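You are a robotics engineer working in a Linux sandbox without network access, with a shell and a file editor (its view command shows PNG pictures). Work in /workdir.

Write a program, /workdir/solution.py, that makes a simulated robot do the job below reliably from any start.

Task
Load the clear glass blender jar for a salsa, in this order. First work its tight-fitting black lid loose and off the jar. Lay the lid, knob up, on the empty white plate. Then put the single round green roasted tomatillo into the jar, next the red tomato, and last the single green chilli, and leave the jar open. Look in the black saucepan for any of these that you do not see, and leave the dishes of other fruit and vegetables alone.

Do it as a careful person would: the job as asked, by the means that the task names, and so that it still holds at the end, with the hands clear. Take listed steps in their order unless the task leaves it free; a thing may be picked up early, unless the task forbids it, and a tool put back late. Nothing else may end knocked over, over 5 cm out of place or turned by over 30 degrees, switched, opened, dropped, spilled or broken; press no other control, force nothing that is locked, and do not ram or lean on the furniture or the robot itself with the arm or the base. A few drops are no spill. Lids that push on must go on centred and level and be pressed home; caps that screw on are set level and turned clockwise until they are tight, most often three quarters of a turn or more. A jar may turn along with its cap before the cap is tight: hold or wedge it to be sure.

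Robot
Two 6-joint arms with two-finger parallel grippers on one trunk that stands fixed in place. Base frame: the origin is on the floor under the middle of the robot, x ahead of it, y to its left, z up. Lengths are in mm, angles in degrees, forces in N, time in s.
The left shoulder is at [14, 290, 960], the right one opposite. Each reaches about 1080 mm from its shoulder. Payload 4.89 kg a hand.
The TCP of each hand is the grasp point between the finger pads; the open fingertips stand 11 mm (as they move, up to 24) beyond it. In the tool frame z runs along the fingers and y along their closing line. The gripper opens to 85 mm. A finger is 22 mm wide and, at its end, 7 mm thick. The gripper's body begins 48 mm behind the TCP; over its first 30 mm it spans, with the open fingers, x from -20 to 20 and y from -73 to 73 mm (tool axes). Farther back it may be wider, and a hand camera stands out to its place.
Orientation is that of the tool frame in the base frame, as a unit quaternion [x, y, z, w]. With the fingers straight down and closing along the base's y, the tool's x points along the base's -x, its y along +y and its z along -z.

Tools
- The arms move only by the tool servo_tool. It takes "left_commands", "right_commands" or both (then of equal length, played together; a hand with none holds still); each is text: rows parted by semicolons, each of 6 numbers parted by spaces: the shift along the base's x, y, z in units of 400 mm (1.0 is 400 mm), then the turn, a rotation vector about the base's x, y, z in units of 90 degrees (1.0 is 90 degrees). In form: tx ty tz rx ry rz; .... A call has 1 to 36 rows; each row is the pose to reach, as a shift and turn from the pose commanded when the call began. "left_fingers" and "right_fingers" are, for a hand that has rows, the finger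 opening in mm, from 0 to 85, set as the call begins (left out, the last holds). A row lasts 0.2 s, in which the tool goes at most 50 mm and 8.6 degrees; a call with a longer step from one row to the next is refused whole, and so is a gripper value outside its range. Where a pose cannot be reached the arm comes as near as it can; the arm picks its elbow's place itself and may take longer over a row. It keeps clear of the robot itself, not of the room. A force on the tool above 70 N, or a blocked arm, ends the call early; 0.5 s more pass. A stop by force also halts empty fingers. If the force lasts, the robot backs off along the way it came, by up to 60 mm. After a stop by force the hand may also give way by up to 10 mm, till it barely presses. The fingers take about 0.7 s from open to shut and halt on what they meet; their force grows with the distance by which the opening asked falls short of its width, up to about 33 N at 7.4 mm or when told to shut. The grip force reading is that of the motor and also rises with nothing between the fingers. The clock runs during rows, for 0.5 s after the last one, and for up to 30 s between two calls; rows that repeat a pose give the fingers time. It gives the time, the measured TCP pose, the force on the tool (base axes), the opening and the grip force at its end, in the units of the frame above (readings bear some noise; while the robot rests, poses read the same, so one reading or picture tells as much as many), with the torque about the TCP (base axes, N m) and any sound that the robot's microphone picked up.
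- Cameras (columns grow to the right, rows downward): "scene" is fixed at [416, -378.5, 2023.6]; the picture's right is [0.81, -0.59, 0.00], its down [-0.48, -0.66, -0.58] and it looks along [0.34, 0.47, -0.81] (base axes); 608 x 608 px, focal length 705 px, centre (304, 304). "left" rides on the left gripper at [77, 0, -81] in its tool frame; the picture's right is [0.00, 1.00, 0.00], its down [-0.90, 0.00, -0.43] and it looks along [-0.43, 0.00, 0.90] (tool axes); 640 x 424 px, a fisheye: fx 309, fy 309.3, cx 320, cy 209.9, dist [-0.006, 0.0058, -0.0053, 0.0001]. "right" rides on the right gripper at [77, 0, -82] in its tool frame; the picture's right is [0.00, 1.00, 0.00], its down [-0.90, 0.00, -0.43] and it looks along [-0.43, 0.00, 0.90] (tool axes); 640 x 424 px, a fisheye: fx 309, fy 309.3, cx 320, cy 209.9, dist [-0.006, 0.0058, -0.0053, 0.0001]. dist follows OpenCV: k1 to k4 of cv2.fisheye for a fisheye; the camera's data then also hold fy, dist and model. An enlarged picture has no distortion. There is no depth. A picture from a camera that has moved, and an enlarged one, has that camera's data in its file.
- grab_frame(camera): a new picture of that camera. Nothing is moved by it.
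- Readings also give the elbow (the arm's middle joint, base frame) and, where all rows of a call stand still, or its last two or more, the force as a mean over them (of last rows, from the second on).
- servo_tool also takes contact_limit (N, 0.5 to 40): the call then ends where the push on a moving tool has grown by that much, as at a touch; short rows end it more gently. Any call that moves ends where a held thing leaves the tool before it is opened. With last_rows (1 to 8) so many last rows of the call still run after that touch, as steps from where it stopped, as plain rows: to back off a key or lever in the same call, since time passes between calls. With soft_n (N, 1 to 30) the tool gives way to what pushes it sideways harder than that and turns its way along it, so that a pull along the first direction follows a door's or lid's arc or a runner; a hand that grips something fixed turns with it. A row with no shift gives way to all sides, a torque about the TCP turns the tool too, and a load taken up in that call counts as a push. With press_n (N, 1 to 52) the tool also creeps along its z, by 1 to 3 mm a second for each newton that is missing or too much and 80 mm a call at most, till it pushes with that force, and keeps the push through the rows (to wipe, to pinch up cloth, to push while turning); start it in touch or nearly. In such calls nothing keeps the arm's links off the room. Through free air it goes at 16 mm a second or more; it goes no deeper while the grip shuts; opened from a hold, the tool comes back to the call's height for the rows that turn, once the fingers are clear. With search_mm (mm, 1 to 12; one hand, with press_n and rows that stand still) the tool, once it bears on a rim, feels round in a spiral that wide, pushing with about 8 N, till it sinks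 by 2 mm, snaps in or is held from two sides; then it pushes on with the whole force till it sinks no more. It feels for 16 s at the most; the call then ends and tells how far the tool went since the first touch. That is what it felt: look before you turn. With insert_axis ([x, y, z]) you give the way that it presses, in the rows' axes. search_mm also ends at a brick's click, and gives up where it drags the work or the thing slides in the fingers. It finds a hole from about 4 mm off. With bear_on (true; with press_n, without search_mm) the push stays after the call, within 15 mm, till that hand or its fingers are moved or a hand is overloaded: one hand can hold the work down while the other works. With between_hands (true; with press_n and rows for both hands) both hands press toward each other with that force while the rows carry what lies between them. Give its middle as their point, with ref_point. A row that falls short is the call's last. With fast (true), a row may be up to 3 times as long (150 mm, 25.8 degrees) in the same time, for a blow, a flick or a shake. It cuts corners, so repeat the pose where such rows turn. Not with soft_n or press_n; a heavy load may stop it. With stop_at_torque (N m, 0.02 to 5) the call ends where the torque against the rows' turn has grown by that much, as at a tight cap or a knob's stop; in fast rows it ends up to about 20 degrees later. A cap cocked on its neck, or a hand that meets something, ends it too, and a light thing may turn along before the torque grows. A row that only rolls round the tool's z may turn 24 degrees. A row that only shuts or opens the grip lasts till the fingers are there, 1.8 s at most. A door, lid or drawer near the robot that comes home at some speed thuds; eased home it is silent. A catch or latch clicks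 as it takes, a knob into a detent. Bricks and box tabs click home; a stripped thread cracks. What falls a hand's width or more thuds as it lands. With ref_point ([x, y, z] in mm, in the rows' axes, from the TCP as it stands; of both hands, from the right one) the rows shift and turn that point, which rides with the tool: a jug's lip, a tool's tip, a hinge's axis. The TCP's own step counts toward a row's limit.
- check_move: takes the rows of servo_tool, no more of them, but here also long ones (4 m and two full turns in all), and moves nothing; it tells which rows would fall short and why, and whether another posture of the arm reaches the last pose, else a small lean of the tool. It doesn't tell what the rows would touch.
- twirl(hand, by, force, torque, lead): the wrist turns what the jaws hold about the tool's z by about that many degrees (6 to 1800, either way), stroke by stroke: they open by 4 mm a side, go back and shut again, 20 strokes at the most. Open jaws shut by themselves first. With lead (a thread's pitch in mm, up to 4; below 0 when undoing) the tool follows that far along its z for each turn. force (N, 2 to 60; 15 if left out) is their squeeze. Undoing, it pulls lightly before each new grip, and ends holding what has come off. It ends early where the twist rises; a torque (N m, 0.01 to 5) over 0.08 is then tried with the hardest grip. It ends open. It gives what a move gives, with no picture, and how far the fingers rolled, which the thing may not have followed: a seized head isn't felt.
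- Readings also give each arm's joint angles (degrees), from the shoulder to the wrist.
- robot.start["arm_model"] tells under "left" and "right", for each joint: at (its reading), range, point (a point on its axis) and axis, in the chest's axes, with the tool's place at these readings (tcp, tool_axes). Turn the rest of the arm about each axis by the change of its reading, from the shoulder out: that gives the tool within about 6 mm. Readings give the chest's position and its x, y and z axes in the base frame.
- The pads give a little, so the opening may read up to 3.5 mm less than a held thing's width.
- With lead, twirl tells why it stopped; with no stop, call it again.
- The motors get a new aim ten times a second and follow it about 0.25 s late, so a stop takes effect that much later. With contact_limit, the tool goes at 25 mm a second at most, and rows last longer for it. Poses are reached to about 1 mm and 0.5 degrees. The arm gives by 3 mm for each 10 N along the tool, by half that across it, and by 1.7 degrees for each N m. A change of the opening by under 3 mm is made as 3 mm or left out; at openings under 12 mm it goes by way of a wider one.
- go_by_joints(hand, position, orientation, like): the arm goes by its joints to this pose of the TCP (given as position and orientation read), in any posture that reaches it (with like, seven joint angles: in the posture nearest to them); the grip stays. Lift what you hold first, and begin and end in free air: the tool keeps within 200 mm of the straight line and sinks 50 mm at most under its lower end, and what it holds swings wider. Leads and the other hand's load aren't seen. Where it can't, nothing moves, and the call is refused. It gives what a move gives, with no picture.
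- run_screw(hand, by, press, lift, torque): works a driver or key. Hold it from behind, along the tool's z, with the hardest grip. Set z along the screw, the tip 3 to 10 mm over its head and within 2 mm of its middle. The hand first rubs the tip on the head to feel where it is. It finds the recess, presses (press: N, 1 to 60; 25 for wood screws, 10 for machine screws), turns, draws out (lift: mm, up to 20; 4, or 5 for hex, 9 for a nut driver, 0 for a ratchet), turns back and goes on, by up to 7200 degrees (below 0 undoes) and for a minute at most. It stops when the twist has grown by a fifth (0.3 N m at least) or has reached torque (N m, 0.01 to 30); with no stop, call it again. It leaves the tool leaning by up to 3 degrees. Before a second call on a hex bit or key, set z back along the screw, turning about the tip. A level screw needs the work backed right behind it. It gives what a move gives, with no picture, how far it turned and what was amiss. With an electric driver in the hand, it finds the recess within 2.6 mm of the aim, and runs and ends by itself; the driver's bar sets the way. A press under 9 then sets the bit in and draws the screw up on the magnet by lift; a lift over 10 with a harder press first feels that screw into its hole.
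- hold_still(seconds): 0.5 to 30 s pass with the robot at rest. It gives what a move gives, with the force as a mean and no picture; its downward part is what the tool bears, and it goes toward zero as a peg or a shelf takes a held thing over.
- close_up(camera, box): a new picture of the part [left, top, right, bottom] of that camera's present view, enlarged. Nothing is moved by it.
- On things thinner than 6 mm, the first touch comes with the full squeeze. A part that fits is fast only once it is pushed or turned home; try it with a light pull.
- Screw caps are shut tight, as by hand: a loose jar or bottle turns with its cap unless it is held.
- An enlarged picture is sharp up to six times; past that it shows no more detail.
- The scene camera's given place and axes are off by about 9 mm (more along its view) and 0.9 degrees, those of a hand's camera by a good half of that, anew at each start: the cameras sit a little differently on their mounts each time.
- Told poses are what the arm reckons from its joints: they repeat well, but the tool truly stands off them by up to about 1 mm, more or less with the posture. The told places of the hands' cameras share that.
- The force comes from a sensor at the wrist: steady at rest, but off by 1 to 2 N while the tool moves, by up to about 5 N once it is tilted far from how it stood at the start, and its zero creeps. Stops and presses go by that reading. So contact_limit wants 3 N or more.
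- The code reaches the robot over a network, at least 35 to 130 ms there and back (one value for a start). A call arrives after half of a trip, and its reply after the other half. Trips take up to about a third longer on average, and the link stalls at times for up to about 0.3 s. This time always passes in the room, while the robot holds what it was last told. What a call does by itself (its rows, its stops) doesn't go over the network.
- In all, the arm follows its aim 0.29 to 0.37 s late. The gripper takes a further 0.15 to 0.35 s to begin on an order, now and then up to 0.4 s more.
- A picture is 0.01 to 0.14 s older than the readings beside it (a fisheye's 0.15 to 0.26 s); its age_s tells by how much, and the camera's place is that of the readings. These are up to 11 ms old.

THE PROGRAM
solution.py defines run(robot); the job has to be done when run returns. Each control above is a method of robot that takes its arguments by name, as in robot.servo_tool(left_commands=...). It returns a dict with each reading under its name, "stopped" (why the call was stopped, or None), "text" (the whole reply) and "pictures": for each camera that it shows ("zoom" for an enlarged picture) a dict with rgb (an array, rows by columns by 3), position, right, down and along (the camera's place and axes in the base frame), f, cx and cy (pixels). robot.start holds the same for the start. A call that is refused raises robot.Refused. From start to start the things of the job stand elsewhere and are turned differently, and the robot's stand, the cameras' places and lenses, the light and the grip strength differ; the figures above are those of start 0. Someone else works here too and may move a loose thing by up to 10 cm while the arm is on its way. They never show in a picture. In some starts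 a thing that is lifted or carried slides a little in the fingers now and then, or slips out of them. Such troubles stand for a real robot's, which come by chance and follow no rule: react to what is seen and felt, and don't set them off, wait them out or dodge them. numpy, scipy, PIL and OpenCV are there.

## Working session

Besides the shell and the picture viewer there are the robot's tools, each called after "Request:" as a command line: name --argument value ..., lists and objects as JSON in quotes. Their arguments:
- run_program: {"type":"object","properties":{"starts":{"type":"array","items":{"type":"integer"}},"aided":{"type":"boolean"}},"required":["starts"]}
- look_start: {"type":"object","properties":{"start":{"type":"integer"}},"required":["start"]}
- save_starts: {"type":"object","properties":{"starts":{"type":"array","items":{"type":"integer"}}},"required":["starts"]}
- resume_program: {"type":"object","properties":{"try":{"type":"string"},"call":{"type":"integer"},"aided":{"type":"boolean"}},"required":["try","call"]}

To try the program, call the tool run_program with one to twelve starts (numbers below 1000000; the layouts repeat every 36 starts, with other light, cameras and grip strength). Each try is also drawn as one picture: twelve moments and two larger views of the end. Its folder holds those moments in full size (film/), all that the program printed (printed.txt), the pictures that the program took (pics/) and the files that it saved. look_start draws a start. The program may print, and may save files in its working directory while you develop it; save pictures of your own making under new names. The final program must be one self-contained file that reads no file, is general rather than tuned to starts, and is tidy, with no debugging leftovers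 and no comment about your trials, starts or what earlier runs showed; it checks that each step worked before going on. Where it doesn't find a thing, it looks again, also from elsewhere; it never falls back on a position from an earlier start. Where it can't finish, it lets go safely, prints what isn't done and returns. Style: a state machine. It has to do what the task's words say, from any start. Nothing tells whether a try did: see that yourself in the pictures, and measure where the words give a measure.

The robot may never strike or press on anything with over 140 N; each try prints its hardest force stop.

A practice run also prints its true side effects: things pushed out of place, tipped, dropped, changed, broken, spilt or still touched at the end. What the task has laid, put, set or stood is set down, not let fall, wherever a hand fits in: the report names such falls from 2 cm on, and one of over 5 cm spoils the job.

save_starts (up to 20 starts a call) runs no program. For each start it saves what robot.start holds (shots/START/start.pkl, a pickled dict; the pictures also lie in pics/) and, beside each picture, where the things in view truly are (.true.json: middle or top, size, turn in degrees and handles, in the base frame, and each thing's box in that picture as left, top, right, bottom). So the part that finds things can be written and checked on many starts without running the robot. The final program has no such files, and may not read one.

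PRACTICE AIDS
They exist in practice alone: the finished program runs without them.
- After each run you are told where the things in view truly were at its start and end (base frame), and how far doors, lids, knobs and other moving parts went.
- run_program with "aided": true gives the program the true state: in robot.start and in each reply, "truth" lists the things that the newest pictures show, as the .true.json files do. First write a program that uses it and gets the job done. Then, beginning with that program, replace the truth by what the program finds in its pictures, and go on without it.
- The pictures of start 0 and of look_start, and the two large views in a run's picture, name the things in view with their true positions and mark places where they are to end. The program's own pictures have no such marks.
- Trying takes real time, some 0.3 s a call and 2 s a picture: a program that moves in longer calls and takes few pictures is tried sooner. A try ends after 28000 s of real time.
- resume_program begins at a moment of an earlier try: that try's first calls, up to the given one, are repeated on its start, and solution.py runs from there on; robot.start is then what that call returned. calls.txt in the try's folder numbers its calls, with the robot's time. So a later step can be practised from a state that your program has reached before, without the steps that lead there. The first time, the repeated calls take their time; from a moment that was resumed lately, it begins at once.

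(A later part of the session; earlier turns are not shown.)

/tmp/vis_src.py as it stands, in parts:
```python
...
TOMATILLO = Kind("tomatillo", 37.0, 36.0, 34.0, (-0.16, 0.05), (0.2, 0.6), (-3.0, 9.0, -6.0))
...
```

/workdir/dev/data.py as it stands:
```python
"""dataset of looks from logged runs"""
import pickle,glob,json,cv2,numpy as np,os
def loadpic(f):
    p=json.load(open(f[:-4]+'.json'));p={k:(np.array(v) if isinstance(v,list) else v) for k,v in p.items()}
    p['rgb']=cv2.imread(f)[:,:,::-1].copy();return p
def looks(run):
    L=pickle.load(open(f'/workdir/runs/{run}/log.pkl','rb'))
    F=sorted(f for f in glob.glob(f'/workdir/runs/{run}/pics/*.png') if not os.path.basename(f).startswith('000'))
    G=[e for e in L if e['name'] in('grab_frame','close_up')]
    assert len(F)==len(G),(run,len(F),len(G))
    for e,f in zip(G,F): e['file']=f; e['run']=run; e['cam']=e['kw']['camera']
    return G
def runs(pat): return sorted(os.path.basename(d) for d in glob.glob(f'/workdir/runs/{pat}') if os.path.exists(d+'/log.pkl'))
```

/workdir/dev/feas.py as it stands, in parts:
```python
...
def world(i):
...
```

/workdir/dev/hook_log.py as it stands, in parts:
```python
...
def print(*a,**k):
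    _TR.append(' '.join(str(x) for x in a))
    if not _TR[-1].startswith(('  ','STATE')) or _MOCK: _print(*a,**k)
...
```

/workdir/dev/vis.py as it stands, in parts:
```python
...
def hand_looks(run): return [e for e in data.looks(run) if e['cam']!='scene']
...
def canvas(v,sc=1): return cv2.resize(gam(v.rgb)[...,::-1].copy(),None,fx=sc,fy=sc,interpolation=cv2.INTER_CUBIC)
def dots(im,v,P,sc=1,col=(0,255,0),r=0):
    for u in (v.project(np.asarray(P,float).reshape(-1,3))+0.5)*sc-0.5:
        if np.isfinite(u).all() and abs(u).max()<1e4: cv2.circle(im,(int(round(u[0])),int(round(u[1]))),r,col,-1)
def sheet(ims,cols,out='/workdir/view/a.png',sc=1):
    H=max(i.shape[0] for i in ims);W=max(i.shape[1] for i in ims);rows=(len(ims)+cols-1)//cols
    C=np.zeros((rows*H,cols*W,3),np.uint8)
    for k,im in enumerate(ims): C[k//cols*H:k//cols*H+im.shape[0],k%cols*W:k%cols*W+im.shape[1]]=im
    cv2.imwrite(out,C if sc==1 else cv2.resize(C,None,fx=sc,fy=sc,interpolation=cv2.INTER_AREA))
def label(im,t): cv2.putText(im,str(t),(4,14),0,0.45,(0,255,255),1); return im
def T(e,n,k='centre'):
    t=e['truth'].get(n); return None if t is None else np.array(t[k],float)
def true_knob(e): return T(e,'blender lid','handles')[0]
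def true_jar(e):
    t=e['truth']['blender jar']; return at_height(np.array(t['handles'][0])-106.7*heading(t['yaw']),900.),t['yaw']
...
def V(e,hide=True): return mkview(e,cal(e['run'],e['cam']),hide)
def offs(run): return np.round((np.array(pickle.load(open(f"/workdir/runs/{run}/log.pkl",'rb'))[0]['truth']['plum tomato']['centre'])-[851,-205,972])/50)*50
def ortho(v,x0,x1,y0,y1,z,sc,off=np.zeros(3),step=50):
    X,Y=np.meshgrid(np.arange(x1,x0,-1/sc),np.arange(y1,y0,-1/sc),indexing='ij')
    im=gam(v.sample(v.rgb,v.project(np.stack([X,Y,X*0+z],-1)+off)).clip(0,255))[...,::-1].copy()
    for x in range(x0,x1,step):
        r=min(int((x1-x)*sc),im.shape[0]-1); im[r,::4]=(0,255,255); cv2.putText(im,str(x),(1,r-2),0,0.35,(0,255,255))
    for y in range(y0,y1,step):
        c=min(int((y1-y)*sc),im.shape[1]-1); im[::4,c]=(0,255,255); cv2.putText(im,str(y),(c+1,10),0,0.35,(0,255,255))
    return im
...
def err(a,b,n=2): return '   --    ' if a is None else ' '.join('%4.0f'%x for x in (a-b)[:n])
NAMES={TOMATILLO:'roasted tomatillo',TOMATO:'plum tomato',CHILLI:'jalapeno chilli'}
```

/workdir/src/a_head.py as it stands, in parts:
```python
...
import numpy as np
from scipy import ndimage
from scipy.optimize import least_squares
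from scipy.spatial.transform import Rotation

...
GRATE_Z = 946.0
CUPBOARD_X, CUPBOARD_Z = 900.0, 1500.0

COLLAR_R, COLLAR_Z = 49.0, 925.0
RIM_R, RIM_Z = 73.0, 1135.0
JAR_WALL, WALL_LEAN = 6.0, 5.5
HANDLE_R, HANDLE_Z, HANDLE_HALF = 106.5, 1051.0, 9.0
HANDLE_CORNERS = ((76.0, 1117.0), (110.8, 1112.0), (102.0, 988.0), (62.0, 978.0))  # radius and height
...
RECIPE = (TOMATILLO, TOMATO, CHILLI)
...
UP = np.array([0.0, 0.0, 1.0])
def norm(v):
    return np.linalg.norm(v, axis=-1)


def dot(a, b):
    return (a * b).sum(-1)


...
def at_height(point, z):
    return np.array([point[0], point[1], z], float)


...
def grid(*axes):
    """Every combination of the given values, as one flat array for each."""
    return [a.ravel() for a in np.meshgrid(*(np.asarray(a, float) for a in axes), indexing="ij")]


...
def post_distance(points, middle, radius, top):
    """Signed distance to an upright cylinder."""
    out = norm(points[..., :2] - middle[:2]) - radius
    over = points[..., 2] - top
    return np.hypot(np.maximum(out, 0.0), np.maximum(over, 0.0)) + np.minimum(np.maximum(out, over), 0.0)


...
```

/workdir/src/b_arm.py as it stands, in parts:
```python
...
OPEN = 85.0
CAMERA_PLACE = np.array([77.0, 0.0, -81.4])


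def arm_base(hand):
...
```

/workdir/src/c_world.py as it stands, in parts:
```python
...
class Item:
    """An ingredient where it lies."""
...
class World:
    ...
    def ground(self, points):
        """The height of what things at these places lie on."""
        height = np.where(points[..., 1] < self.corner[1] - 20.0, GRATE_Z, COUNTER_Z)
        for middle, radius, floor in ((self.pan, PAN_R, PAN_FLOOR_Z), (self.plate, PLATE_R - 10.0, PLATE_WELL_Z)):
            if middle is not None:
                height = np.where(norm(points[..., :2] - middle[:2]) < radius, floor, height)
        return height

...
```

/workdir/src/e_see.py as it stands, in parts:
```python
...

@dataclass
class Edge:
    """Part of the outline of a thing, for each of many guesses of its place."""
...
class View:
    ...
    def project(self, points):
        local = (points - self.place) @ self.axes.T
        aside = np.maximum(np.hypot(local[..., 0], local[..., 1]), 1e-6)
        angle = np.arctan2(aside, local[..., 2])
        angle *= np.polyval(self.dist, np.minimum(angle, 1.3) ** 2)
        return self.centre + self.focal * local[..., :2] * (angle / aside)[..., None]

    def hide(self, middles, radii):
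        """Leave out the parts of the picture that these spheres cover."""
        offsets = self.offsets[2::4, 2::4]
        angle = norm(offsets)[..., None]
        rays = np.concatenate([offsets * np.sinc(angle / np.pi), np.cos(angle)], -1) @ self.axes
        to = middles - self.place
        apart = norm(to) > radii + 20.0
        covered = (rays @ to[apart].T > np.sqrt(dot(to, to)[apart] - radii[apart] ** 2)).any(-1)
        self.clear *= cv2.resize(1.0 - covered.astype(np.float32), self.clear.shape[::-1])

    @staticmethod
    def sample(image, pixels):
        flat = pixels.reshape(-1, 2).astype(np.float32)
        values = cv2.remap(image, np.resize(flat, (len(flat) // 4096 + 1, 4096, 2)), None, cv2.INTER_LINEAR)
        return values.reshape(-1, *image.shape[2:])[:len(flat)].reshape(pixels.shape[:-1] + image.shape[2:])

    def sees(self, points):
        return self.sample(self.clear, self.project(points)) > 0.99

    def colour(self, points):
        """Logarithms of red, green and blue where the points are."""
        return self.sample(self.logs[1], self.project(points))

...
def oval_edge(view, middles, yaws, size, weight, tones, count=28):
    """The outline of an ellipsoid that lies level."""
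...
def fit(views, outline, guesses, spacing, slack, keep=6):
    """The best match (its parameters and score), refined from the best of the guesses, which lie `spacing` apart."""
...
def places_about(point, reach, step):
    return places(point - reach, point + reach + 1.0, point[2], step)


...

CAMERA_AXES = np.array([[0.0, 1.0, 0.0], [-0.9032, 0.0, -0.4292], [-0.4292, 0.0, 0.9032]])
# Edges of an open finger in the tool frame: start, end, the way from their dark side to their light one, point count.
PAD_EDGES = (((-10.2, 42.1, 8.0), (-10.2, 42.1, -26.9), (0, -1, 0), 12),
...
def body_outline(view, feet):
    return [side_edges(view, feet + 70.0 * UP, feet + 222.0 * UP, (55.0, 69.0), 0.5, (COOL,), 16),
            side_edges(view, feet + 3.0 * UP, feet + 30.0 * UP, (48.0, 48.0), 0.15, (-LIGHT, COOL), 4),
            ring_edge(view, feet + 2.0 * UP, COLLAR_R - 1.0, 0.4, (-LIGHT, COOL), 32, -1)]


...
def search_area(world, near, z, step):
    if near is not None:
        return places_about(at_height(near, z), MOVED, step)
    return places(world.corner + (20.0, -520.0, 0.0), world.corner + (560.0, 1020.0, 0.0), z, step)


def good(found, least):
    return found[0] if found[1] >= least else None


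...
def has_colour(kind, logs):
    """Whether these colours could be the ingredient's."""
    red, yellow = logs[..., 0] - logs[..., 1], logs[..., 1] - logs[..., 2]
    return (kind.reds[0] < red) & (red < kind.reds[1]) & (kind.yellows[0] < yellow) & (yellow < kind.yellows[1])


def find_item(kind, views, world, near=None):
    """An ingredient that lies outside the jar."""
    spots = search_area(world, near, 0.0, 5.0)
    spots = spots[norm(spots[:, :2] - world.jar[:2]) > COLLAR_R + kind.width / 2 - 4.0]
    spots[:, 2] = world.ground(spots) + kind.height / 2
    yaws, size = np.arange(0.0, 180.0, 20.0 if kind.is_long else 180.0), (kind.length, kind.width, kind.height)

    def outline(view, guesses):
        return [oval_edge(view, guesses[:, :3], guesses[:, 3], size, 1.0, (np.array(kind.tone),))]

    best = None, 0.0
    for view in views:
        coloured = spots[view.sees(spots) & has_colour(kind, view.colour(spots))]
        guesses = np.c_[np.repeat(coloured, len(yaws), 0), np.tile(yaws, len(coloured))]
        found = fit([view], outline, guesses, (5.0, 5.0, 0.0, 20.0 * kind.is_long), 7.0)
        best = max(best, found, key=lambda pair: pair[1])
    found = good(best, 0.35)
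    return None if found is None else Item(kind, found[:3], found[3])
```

View /workdir/view/a.png

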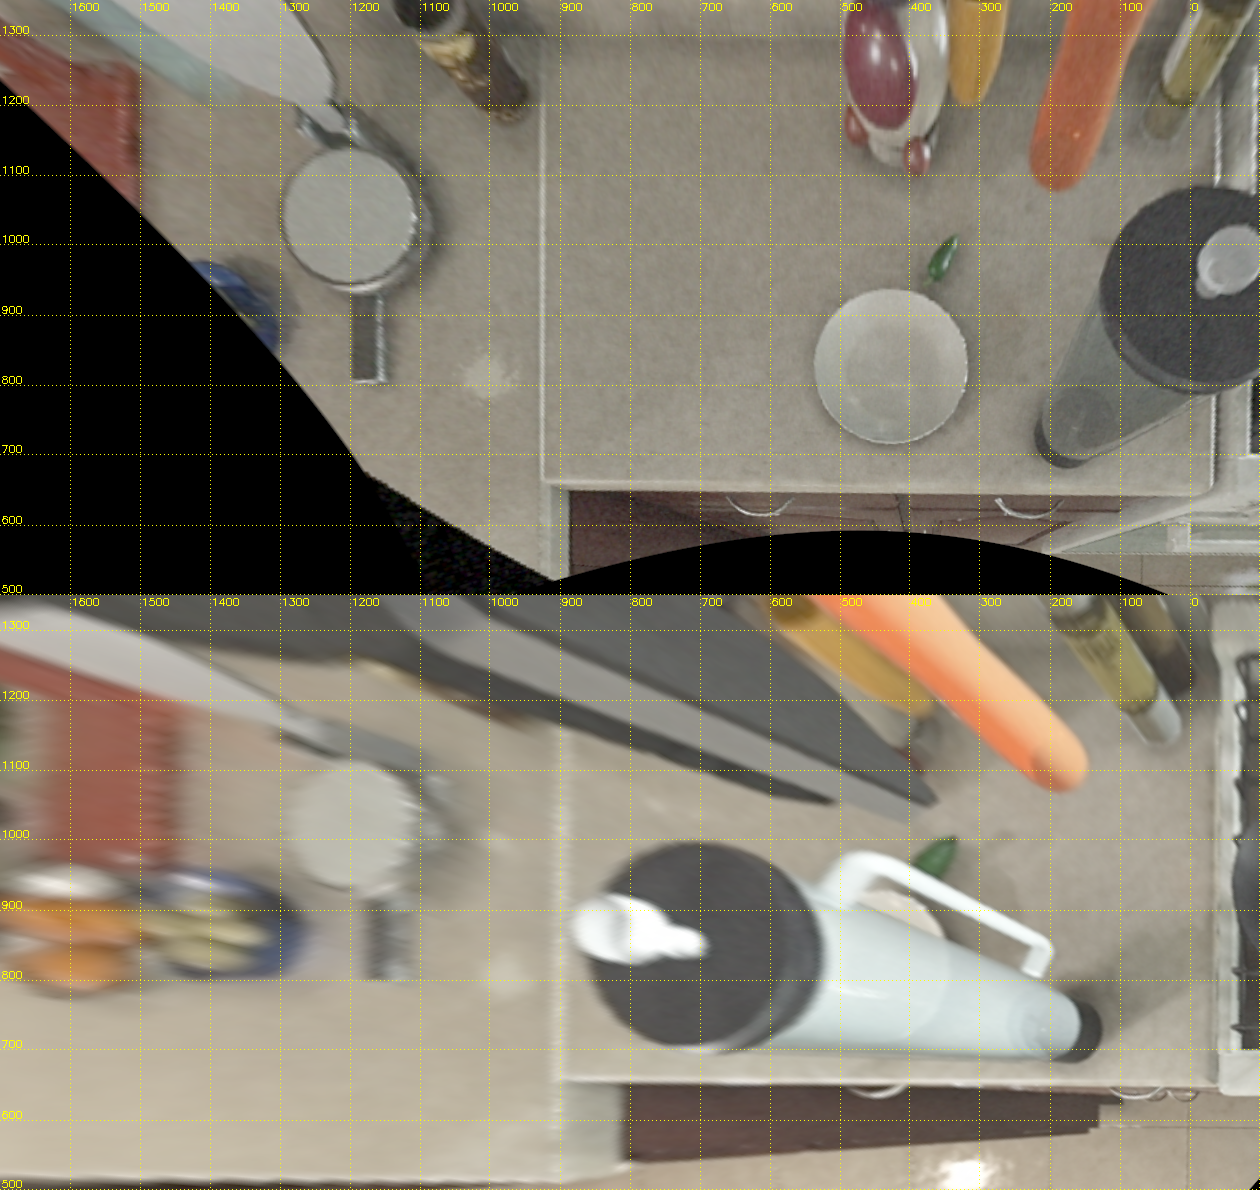

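View /workdir/start0/pics/000_scene.png

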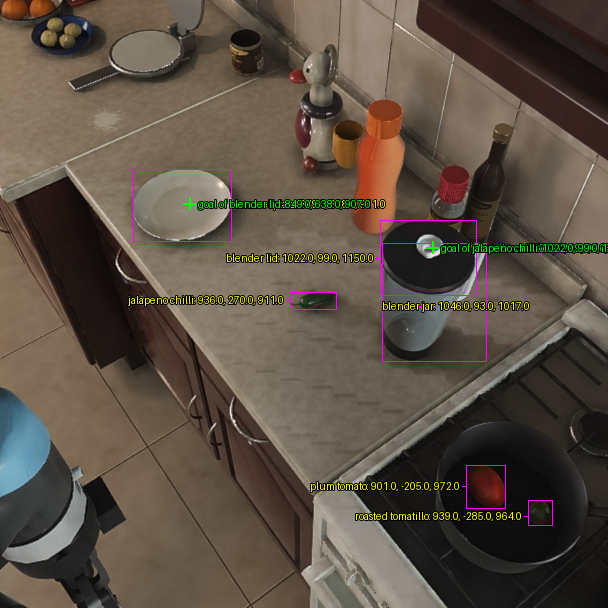

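```bash
cd /workdir && python - <<'E'
p='src/e_see.py'; s=open(p).read()
s=s.replace("(55.0, 69.0), 0.5","(56.5, 70.5), 0.5")
s=s.replace('''CAMERA_AXES = np.array([[0.0, 1.0, 0.0], [-0.9032, 0.0, -0.4292], [-0.4292, 0.0, 0.9032]])
''','')
old=s[s.index("def find_item"):]
new='''def colour_share(kind, view, middles):
    """How much of the picture round each point has the ingredient's colour."""
    ball = np.stack(grid(*[[-0.17 * kind.width, 0.17 * kind.width]] * 3), -1)
    points = middles[:, None] + np.vstack([ball, 0.3 * kind.width * np.eye(3), -0.3 * kind.width * np.eye(3)])
    return (view.sees(points) & has_colour(kind, view.colour(points))).mean(-1)


def is_masked(view, world, spots):
    """Whether clutter or the jar's contents are seen in the place of these spots."""
    sight = spots + np.linspace(0.0, 0.6, 25)[:, None, None] * (view.place - spots)
    gaps = [post_distance(sight, middle, radius - 12.0, top) for middle, radius, top in world.clutter]
    gaps.append(post_distance(sight, world.jar, COLLAR_R - 4.0, COLLAR_Z if world.lid_is_on else CONTENTS_Z))
    return np.min(gaps, (0, 1)) < 0.0


def find_item(kind, views, world, near=None):
    """An ingredient that lies outside the jar."""
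    spots = search_area(world, near, 0.0, 5.0)
    spots[:, 2] = world.ground(spots) + kind.height / 2
    yaws, size = np.arange(0.0, 180.0, 20.0 if kind.is_long else 180.0), (kind.length, kind.width, kind.height)

    def outline(view, guesses):
        return [oval_edge(view, guesses[:, :3], guesses[:, 3], size, 1.0, (np.array(kind.tone),))]

    best = None, 0.0
    for view in views:
        likely = spots[has_colour(kind, view.colour(spots))]
        likely = likely[colour_share(kind, view, likely) > 0.55]
        likely = likely[~is_masked(view, world, likely)]
        guesses = np.c_[np.repeat(likely, len(yaws), 0), np.tile(yaws, len(likely))]
        found, score = fit([view], outline, guesses, (5.0, 5.0, 0.0, 20.0 * kind.is_long), 7.0)
        if score > best[1] and colour_share(kind, view, found[None, :3])[0] > 0.45:
            best = found, score
    found = good(best, 0.4)
    return None if found is None else Item(kind, found[:3], found[3])


def is_in_jar(kind, view, world):
    """For a view down through the jar's mouth."""
    spots = np.vstack([places_about(at_height(world.jar, z), 42.0, 4.0) for z in (COLLAR_Z + 20.0, CONTENTS_Z - 15.0)])
    spots = spots[norm(spots[:, :2] - world.jar[:2]) < 42.0]
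    return colour_share(kind, view, spots).max() > 0.55


def stands_out(view, counter):
    """A picture that is 1 where something else than the bare counter (these points) is shown."""
    change = view.logs[1] - np.median(view.colour(counter[view.sees(counter)]), 0)
    light = change.mean(-1)
    mask = (norm(change - light[..., None]) > 0.15) | (light < -0.75) | (np.hypot(*np.gradient(light)) > 0.05)
    return cv2.morphologyEx(mask.astype(np.float32), cv2.MORPH_CLOSE, np.ones((7, 7)))


def find_clutter(views, world, step=5.0):
    """The other things on the counter: upright cylinders that fill the places which no view shows to be empty."""
    xs, ys = np.arange(20.0, 600.0, step), np.arange(20.0, 900.0, step)
    feet = world.corner + np.stack(grid(xs, ys, [0.0]), -1)
    points = feet + np.arange(20.0, 101.0, 20.0)[:, None, None] * UP
    filled, witnesses = np.ones(points.shape[:2], bool), 0
    for view in views:
        seen = view.sees(points) & (view.sample(view.cover(*jar_spheres(world.jar)), view.project(points)) < 0.5)
        if seen.any():
            filled &= ~seen | (view.sample(stands_out(view, feet), view.project(points)) > 0.5)
            witnesses = witnesses + seen
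    filled = ((filled & (witnesses >= 2)).mean(0) > 0.5).reshape(len(xs), len(ys))
    radii = step * cv2.distanceTransform(filled.astype(np.uint8), cv2.DIST_L2, 5).ravel().clip(0.0, 12.0)
    posts = []
    while radii.max() > 22.0:
        middle, radius = feet[np.argmax(radii)], radii.max()
        posts.append((middle, radius, CLUTTER_Z))
        radii[norm(feet - middle) < radius] = 0.0
    return posts
'''
s=s.replace(old,new)
old=s[s.index("    def hide(self"):s.index("    @staticmethod\n    def sample")]
new='''    def cover(self, middles, radii):
        """A picture that is 1 where these spheres are."""
        offsets = self.offsets[2::4, 2::4]
        angle = norm(offsets)[..., None]
        rays = np.concatenate([offsets * np.sinc(angle / np.pi), np.cos(angle)], -1) @ self.axes
        to = middles - self.place
        apart = norm(to) > radii + 20.0
        covered = (rays @ to[apart].T > np.sqrt(dot(to, to)[apart] - radii[apart] ** 2)).any(-1)
        return cv2.resize(covered.astype(np.float32), self.clear.shape[::-1])

    def hide(self, middles, radii):
        self.clear *= 1.0 - self.cover(middles, radii)

'''
s=s.replace(old,new)
open(p,'w').write(s)

p='src/b_arm.py'; s=open(p).read()
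s=s.replace('''CAMERA_PLACE = np.array([77.0, 0.0, -81.4])
''','''CAMERA_PLACE = np.array([77.0, 0.0, -81.4])
CAMERA_AXES = np.array([[0.0, 1.0, 0.0], [-0.9032, 0.0, -0.4292], [-0.4292, 0.0, 0.9032]])  # right, down, along
''')
open(p,'w').write(s)

p='src/a_head.py'; s=open(p).read()
s=s.replace('''CUPBOARD_X, CUPBOARD_Z = 900.0, 1500.0
''','''CUPBOARD_X, CUPBOARD_Z = 900.0, 1500.0
CLUTTER_Z = 1200.0  # bottles and the like are taken to be this tall
''').replace('''RIM_R, RIM_Z = 73.0, 1135.0
''','''RIM_R, RIM_Z = 73.0, 1135.0
CONTENTS_Z = 985.0  # the loaded jar is filled to about here
''').replace("COLLAR_R, COLLAR_Z = 49.0, 925.0","COLLAR_R, COLLAR_Z = 49.0, 930.0").replace('''from scipy import ndimage
from scipy.optimize import least_squares
''','')
open(p,'w').write(s)

p='src/c_world.py'; s=open(p).read()
s=s.replace('''@dataclass
class World:''','''def jar_spheres(jar):
    return jar + np.linspace(20.0, 250.0, 8)[:, None] * UP, np.linspace(55.0, 80.0, 8)


@dataclass
class World:''')
open(p,'w').write(s)
E
cat > dev/v9.py <<'E'
exec(open('/workdir/dev/vis.py').read())
ims=[]
for run in data.runs('017*')[:9]:
    G=hand_looks(run); o=offs(run); 
    w=World(jar=true_jar(G[3])[0],handle=true_jar(G[3])[1],knob=true_knob(G[3]),corner=o+[648,-35,900],pan=o+[850.5,-241,947],plate=T(G[3],'enamel plate'))
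    vs=[V(e) for e in G]; w.clutter=find_clutter(vs,w)
    im=ortho(vs[0],850,1350,-50,750,900,0.55,o,100)
    for m,r,t in w.clutter: cv2.circle(im,(int((750-m[1]+o[1])*.55),int((1350-m[0]+o[0])*.55)),int(r*.55),(0,255,0),1)
    ob=[t for n,t in G[3]['truth'].items() if 'bottle' in n]
    out=[]
    for k in RECIPE:
        it=find_item(k,vs,w); out.append(err(it and it.middle,T(G[3],NAMES[k]))+' (%.2f)'%SC[-1])
        for v in vs:
            it=find_item(k,[v],w); out[-1]+=' -' if it is None else ' +' if norm((it.middle-T(G[3],NAMES[k]))[:2])<20 else ' X%.2f'%SC[-1]
    print(run,len(w.clutter),[(np.round(min(w.clutter,key=lambda c:norm((c[0]-t['centre'])[:2]))[0]-t['centre'])[:2],round(min(w.clutter,key=lambda c:norm((c[0]-t['centre'])[:2]))[1])) for t in ob],*out,sep=' | ')
    ims.append(label(im,run))
sheet(ims,3)
E
python dev/v9.py
```

```text
017_start108 | 14 | [] |   -3    3 (0.58) X0.40 + - X0.50 |   -5    2 (0.65) - + - + |  -10    2 (0.75) + + + +
017_start109 | 13 | [] |   -1    2 (0.62) - + - + |   -2   -0 (0.68) - + - + |    3   -3 (0.75) - + + +
017_start110 | 12 | [] |   -1   -3 (0.58) - + - + |   -3   -3 (0.64) - + - + |    2   -6 (0.73) + + + -
017_start111 | 13 | [] |    9   -2 (0.57) - + - + |    6    4 (0.61) - + - + |    8    8 (0.77) - + + +
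017_start115 | 9 | [] |    3    9 (0.61) + + - + |    4    1 (0.63) - + - + |    0    7 (0.74) + - + +
017_start118 | 14 | [] |   -2    1 (0.56) - + X0.46 + |   -4    0 (0.66) - + - + |   -3    8 (0.74) - + + -
017_start119 | 13 | [] |    6   -2 (0.61) - + - + |    3    3 (0.63) - + - + |   14    6 (0.76) + + + +
017_start123 | 12 | [] |   -8    2 (0.57) - + - + |   -9   -2 (0.68) - + - + |   -1    6 (0.80) + + + -
017_start126 | 11 | [] |    2   -3 (0.62) - + - + |    1   -2 (0.64) - + - + |    5   10 (0.76) + - + +
```

View /workdir/view/a.png

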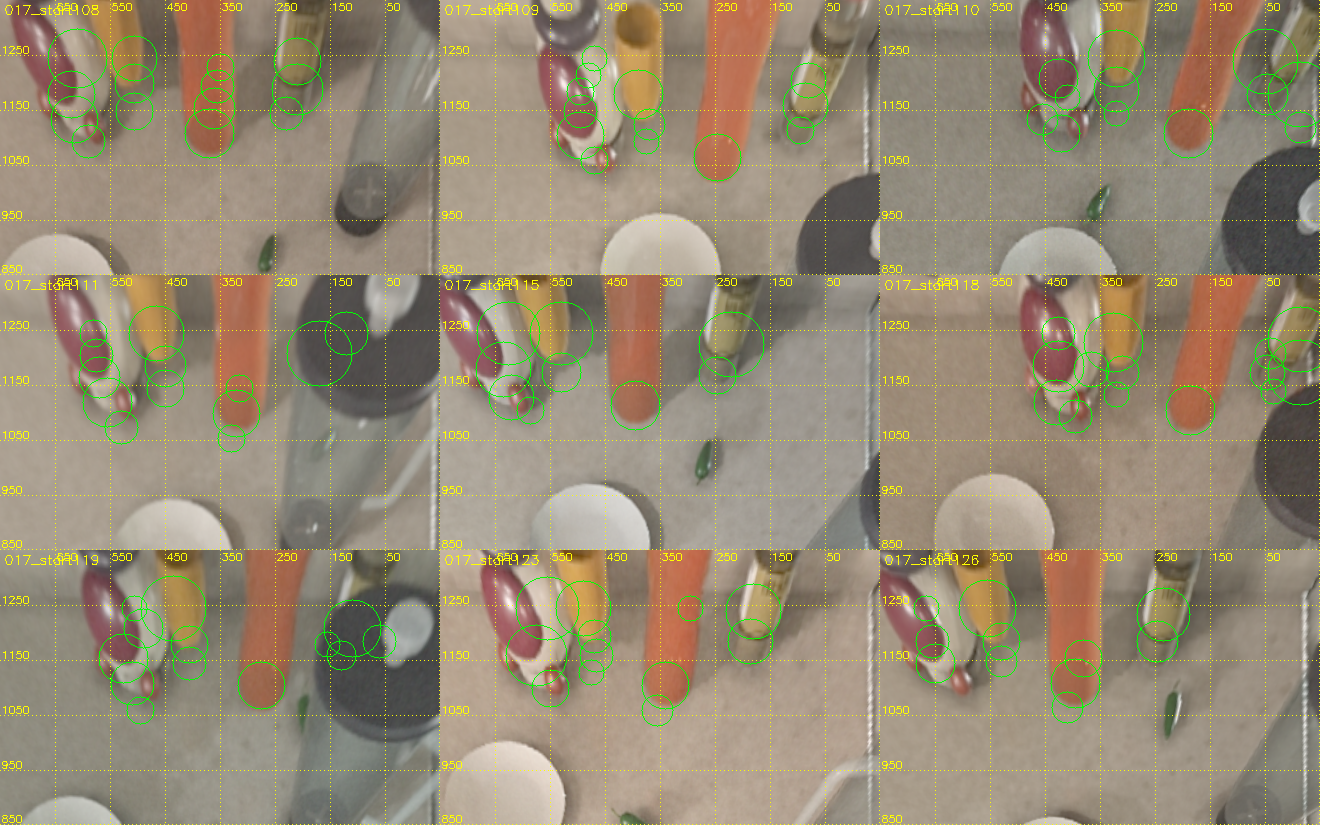

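```bash
cd /workdir && cat > /tmp/t.py <<'E'
exec(open('/workdir/dev/vis.py').read())
ims=[]
for run,i in (('017_start108',0),('017_start108',3),('017_start118',2)):
    G=hand_looks(run); o=offs(run); 
    w=World(jar=true_jar(G[3])[0],handle=true_jar(G[3])[1],knob=true_knob(G[3]),corner=o+[648,-35,900],pan=o+[850.5,-241,947],plate=T(G[3],'enamel plate'))
    vs=[V(e) for e in G]; w.clutter=find_clutter(vs,w); v=vs[i]
    it=find_item(TOMATILLO,[v],w); u=v.project(it.middle).astype(int); print(it.middle,T(G[3],'jalapeno chilli'),np.diff(v.colour(it.middle[None])[0]))
    im=canvas(v,6); dots(im,v,oval_edge(v,it.middle[None],np.zeros(1),(37,36,34),1,()).points,6,r=1)
    ims.append(np.pad(im,((240,240),(240,240),(0,0)))[u[1]*6:u[1]*6+480,u[0]*6:u[0]*6+480])
sheet(ims,3)
E
python /tmp/t.py
```

```text
[922.7  263.45 917.  ] [935. 270. 911.] [ 0.14720678 -0.38915563]
[912.3 266.5 917. ] [935. 270. 911.] [ 0.174433   -0.29066396]
[1011.05   55.7   917.  ] [1015.   31.  911.] [ 0.21778989 -0.45990586]
```

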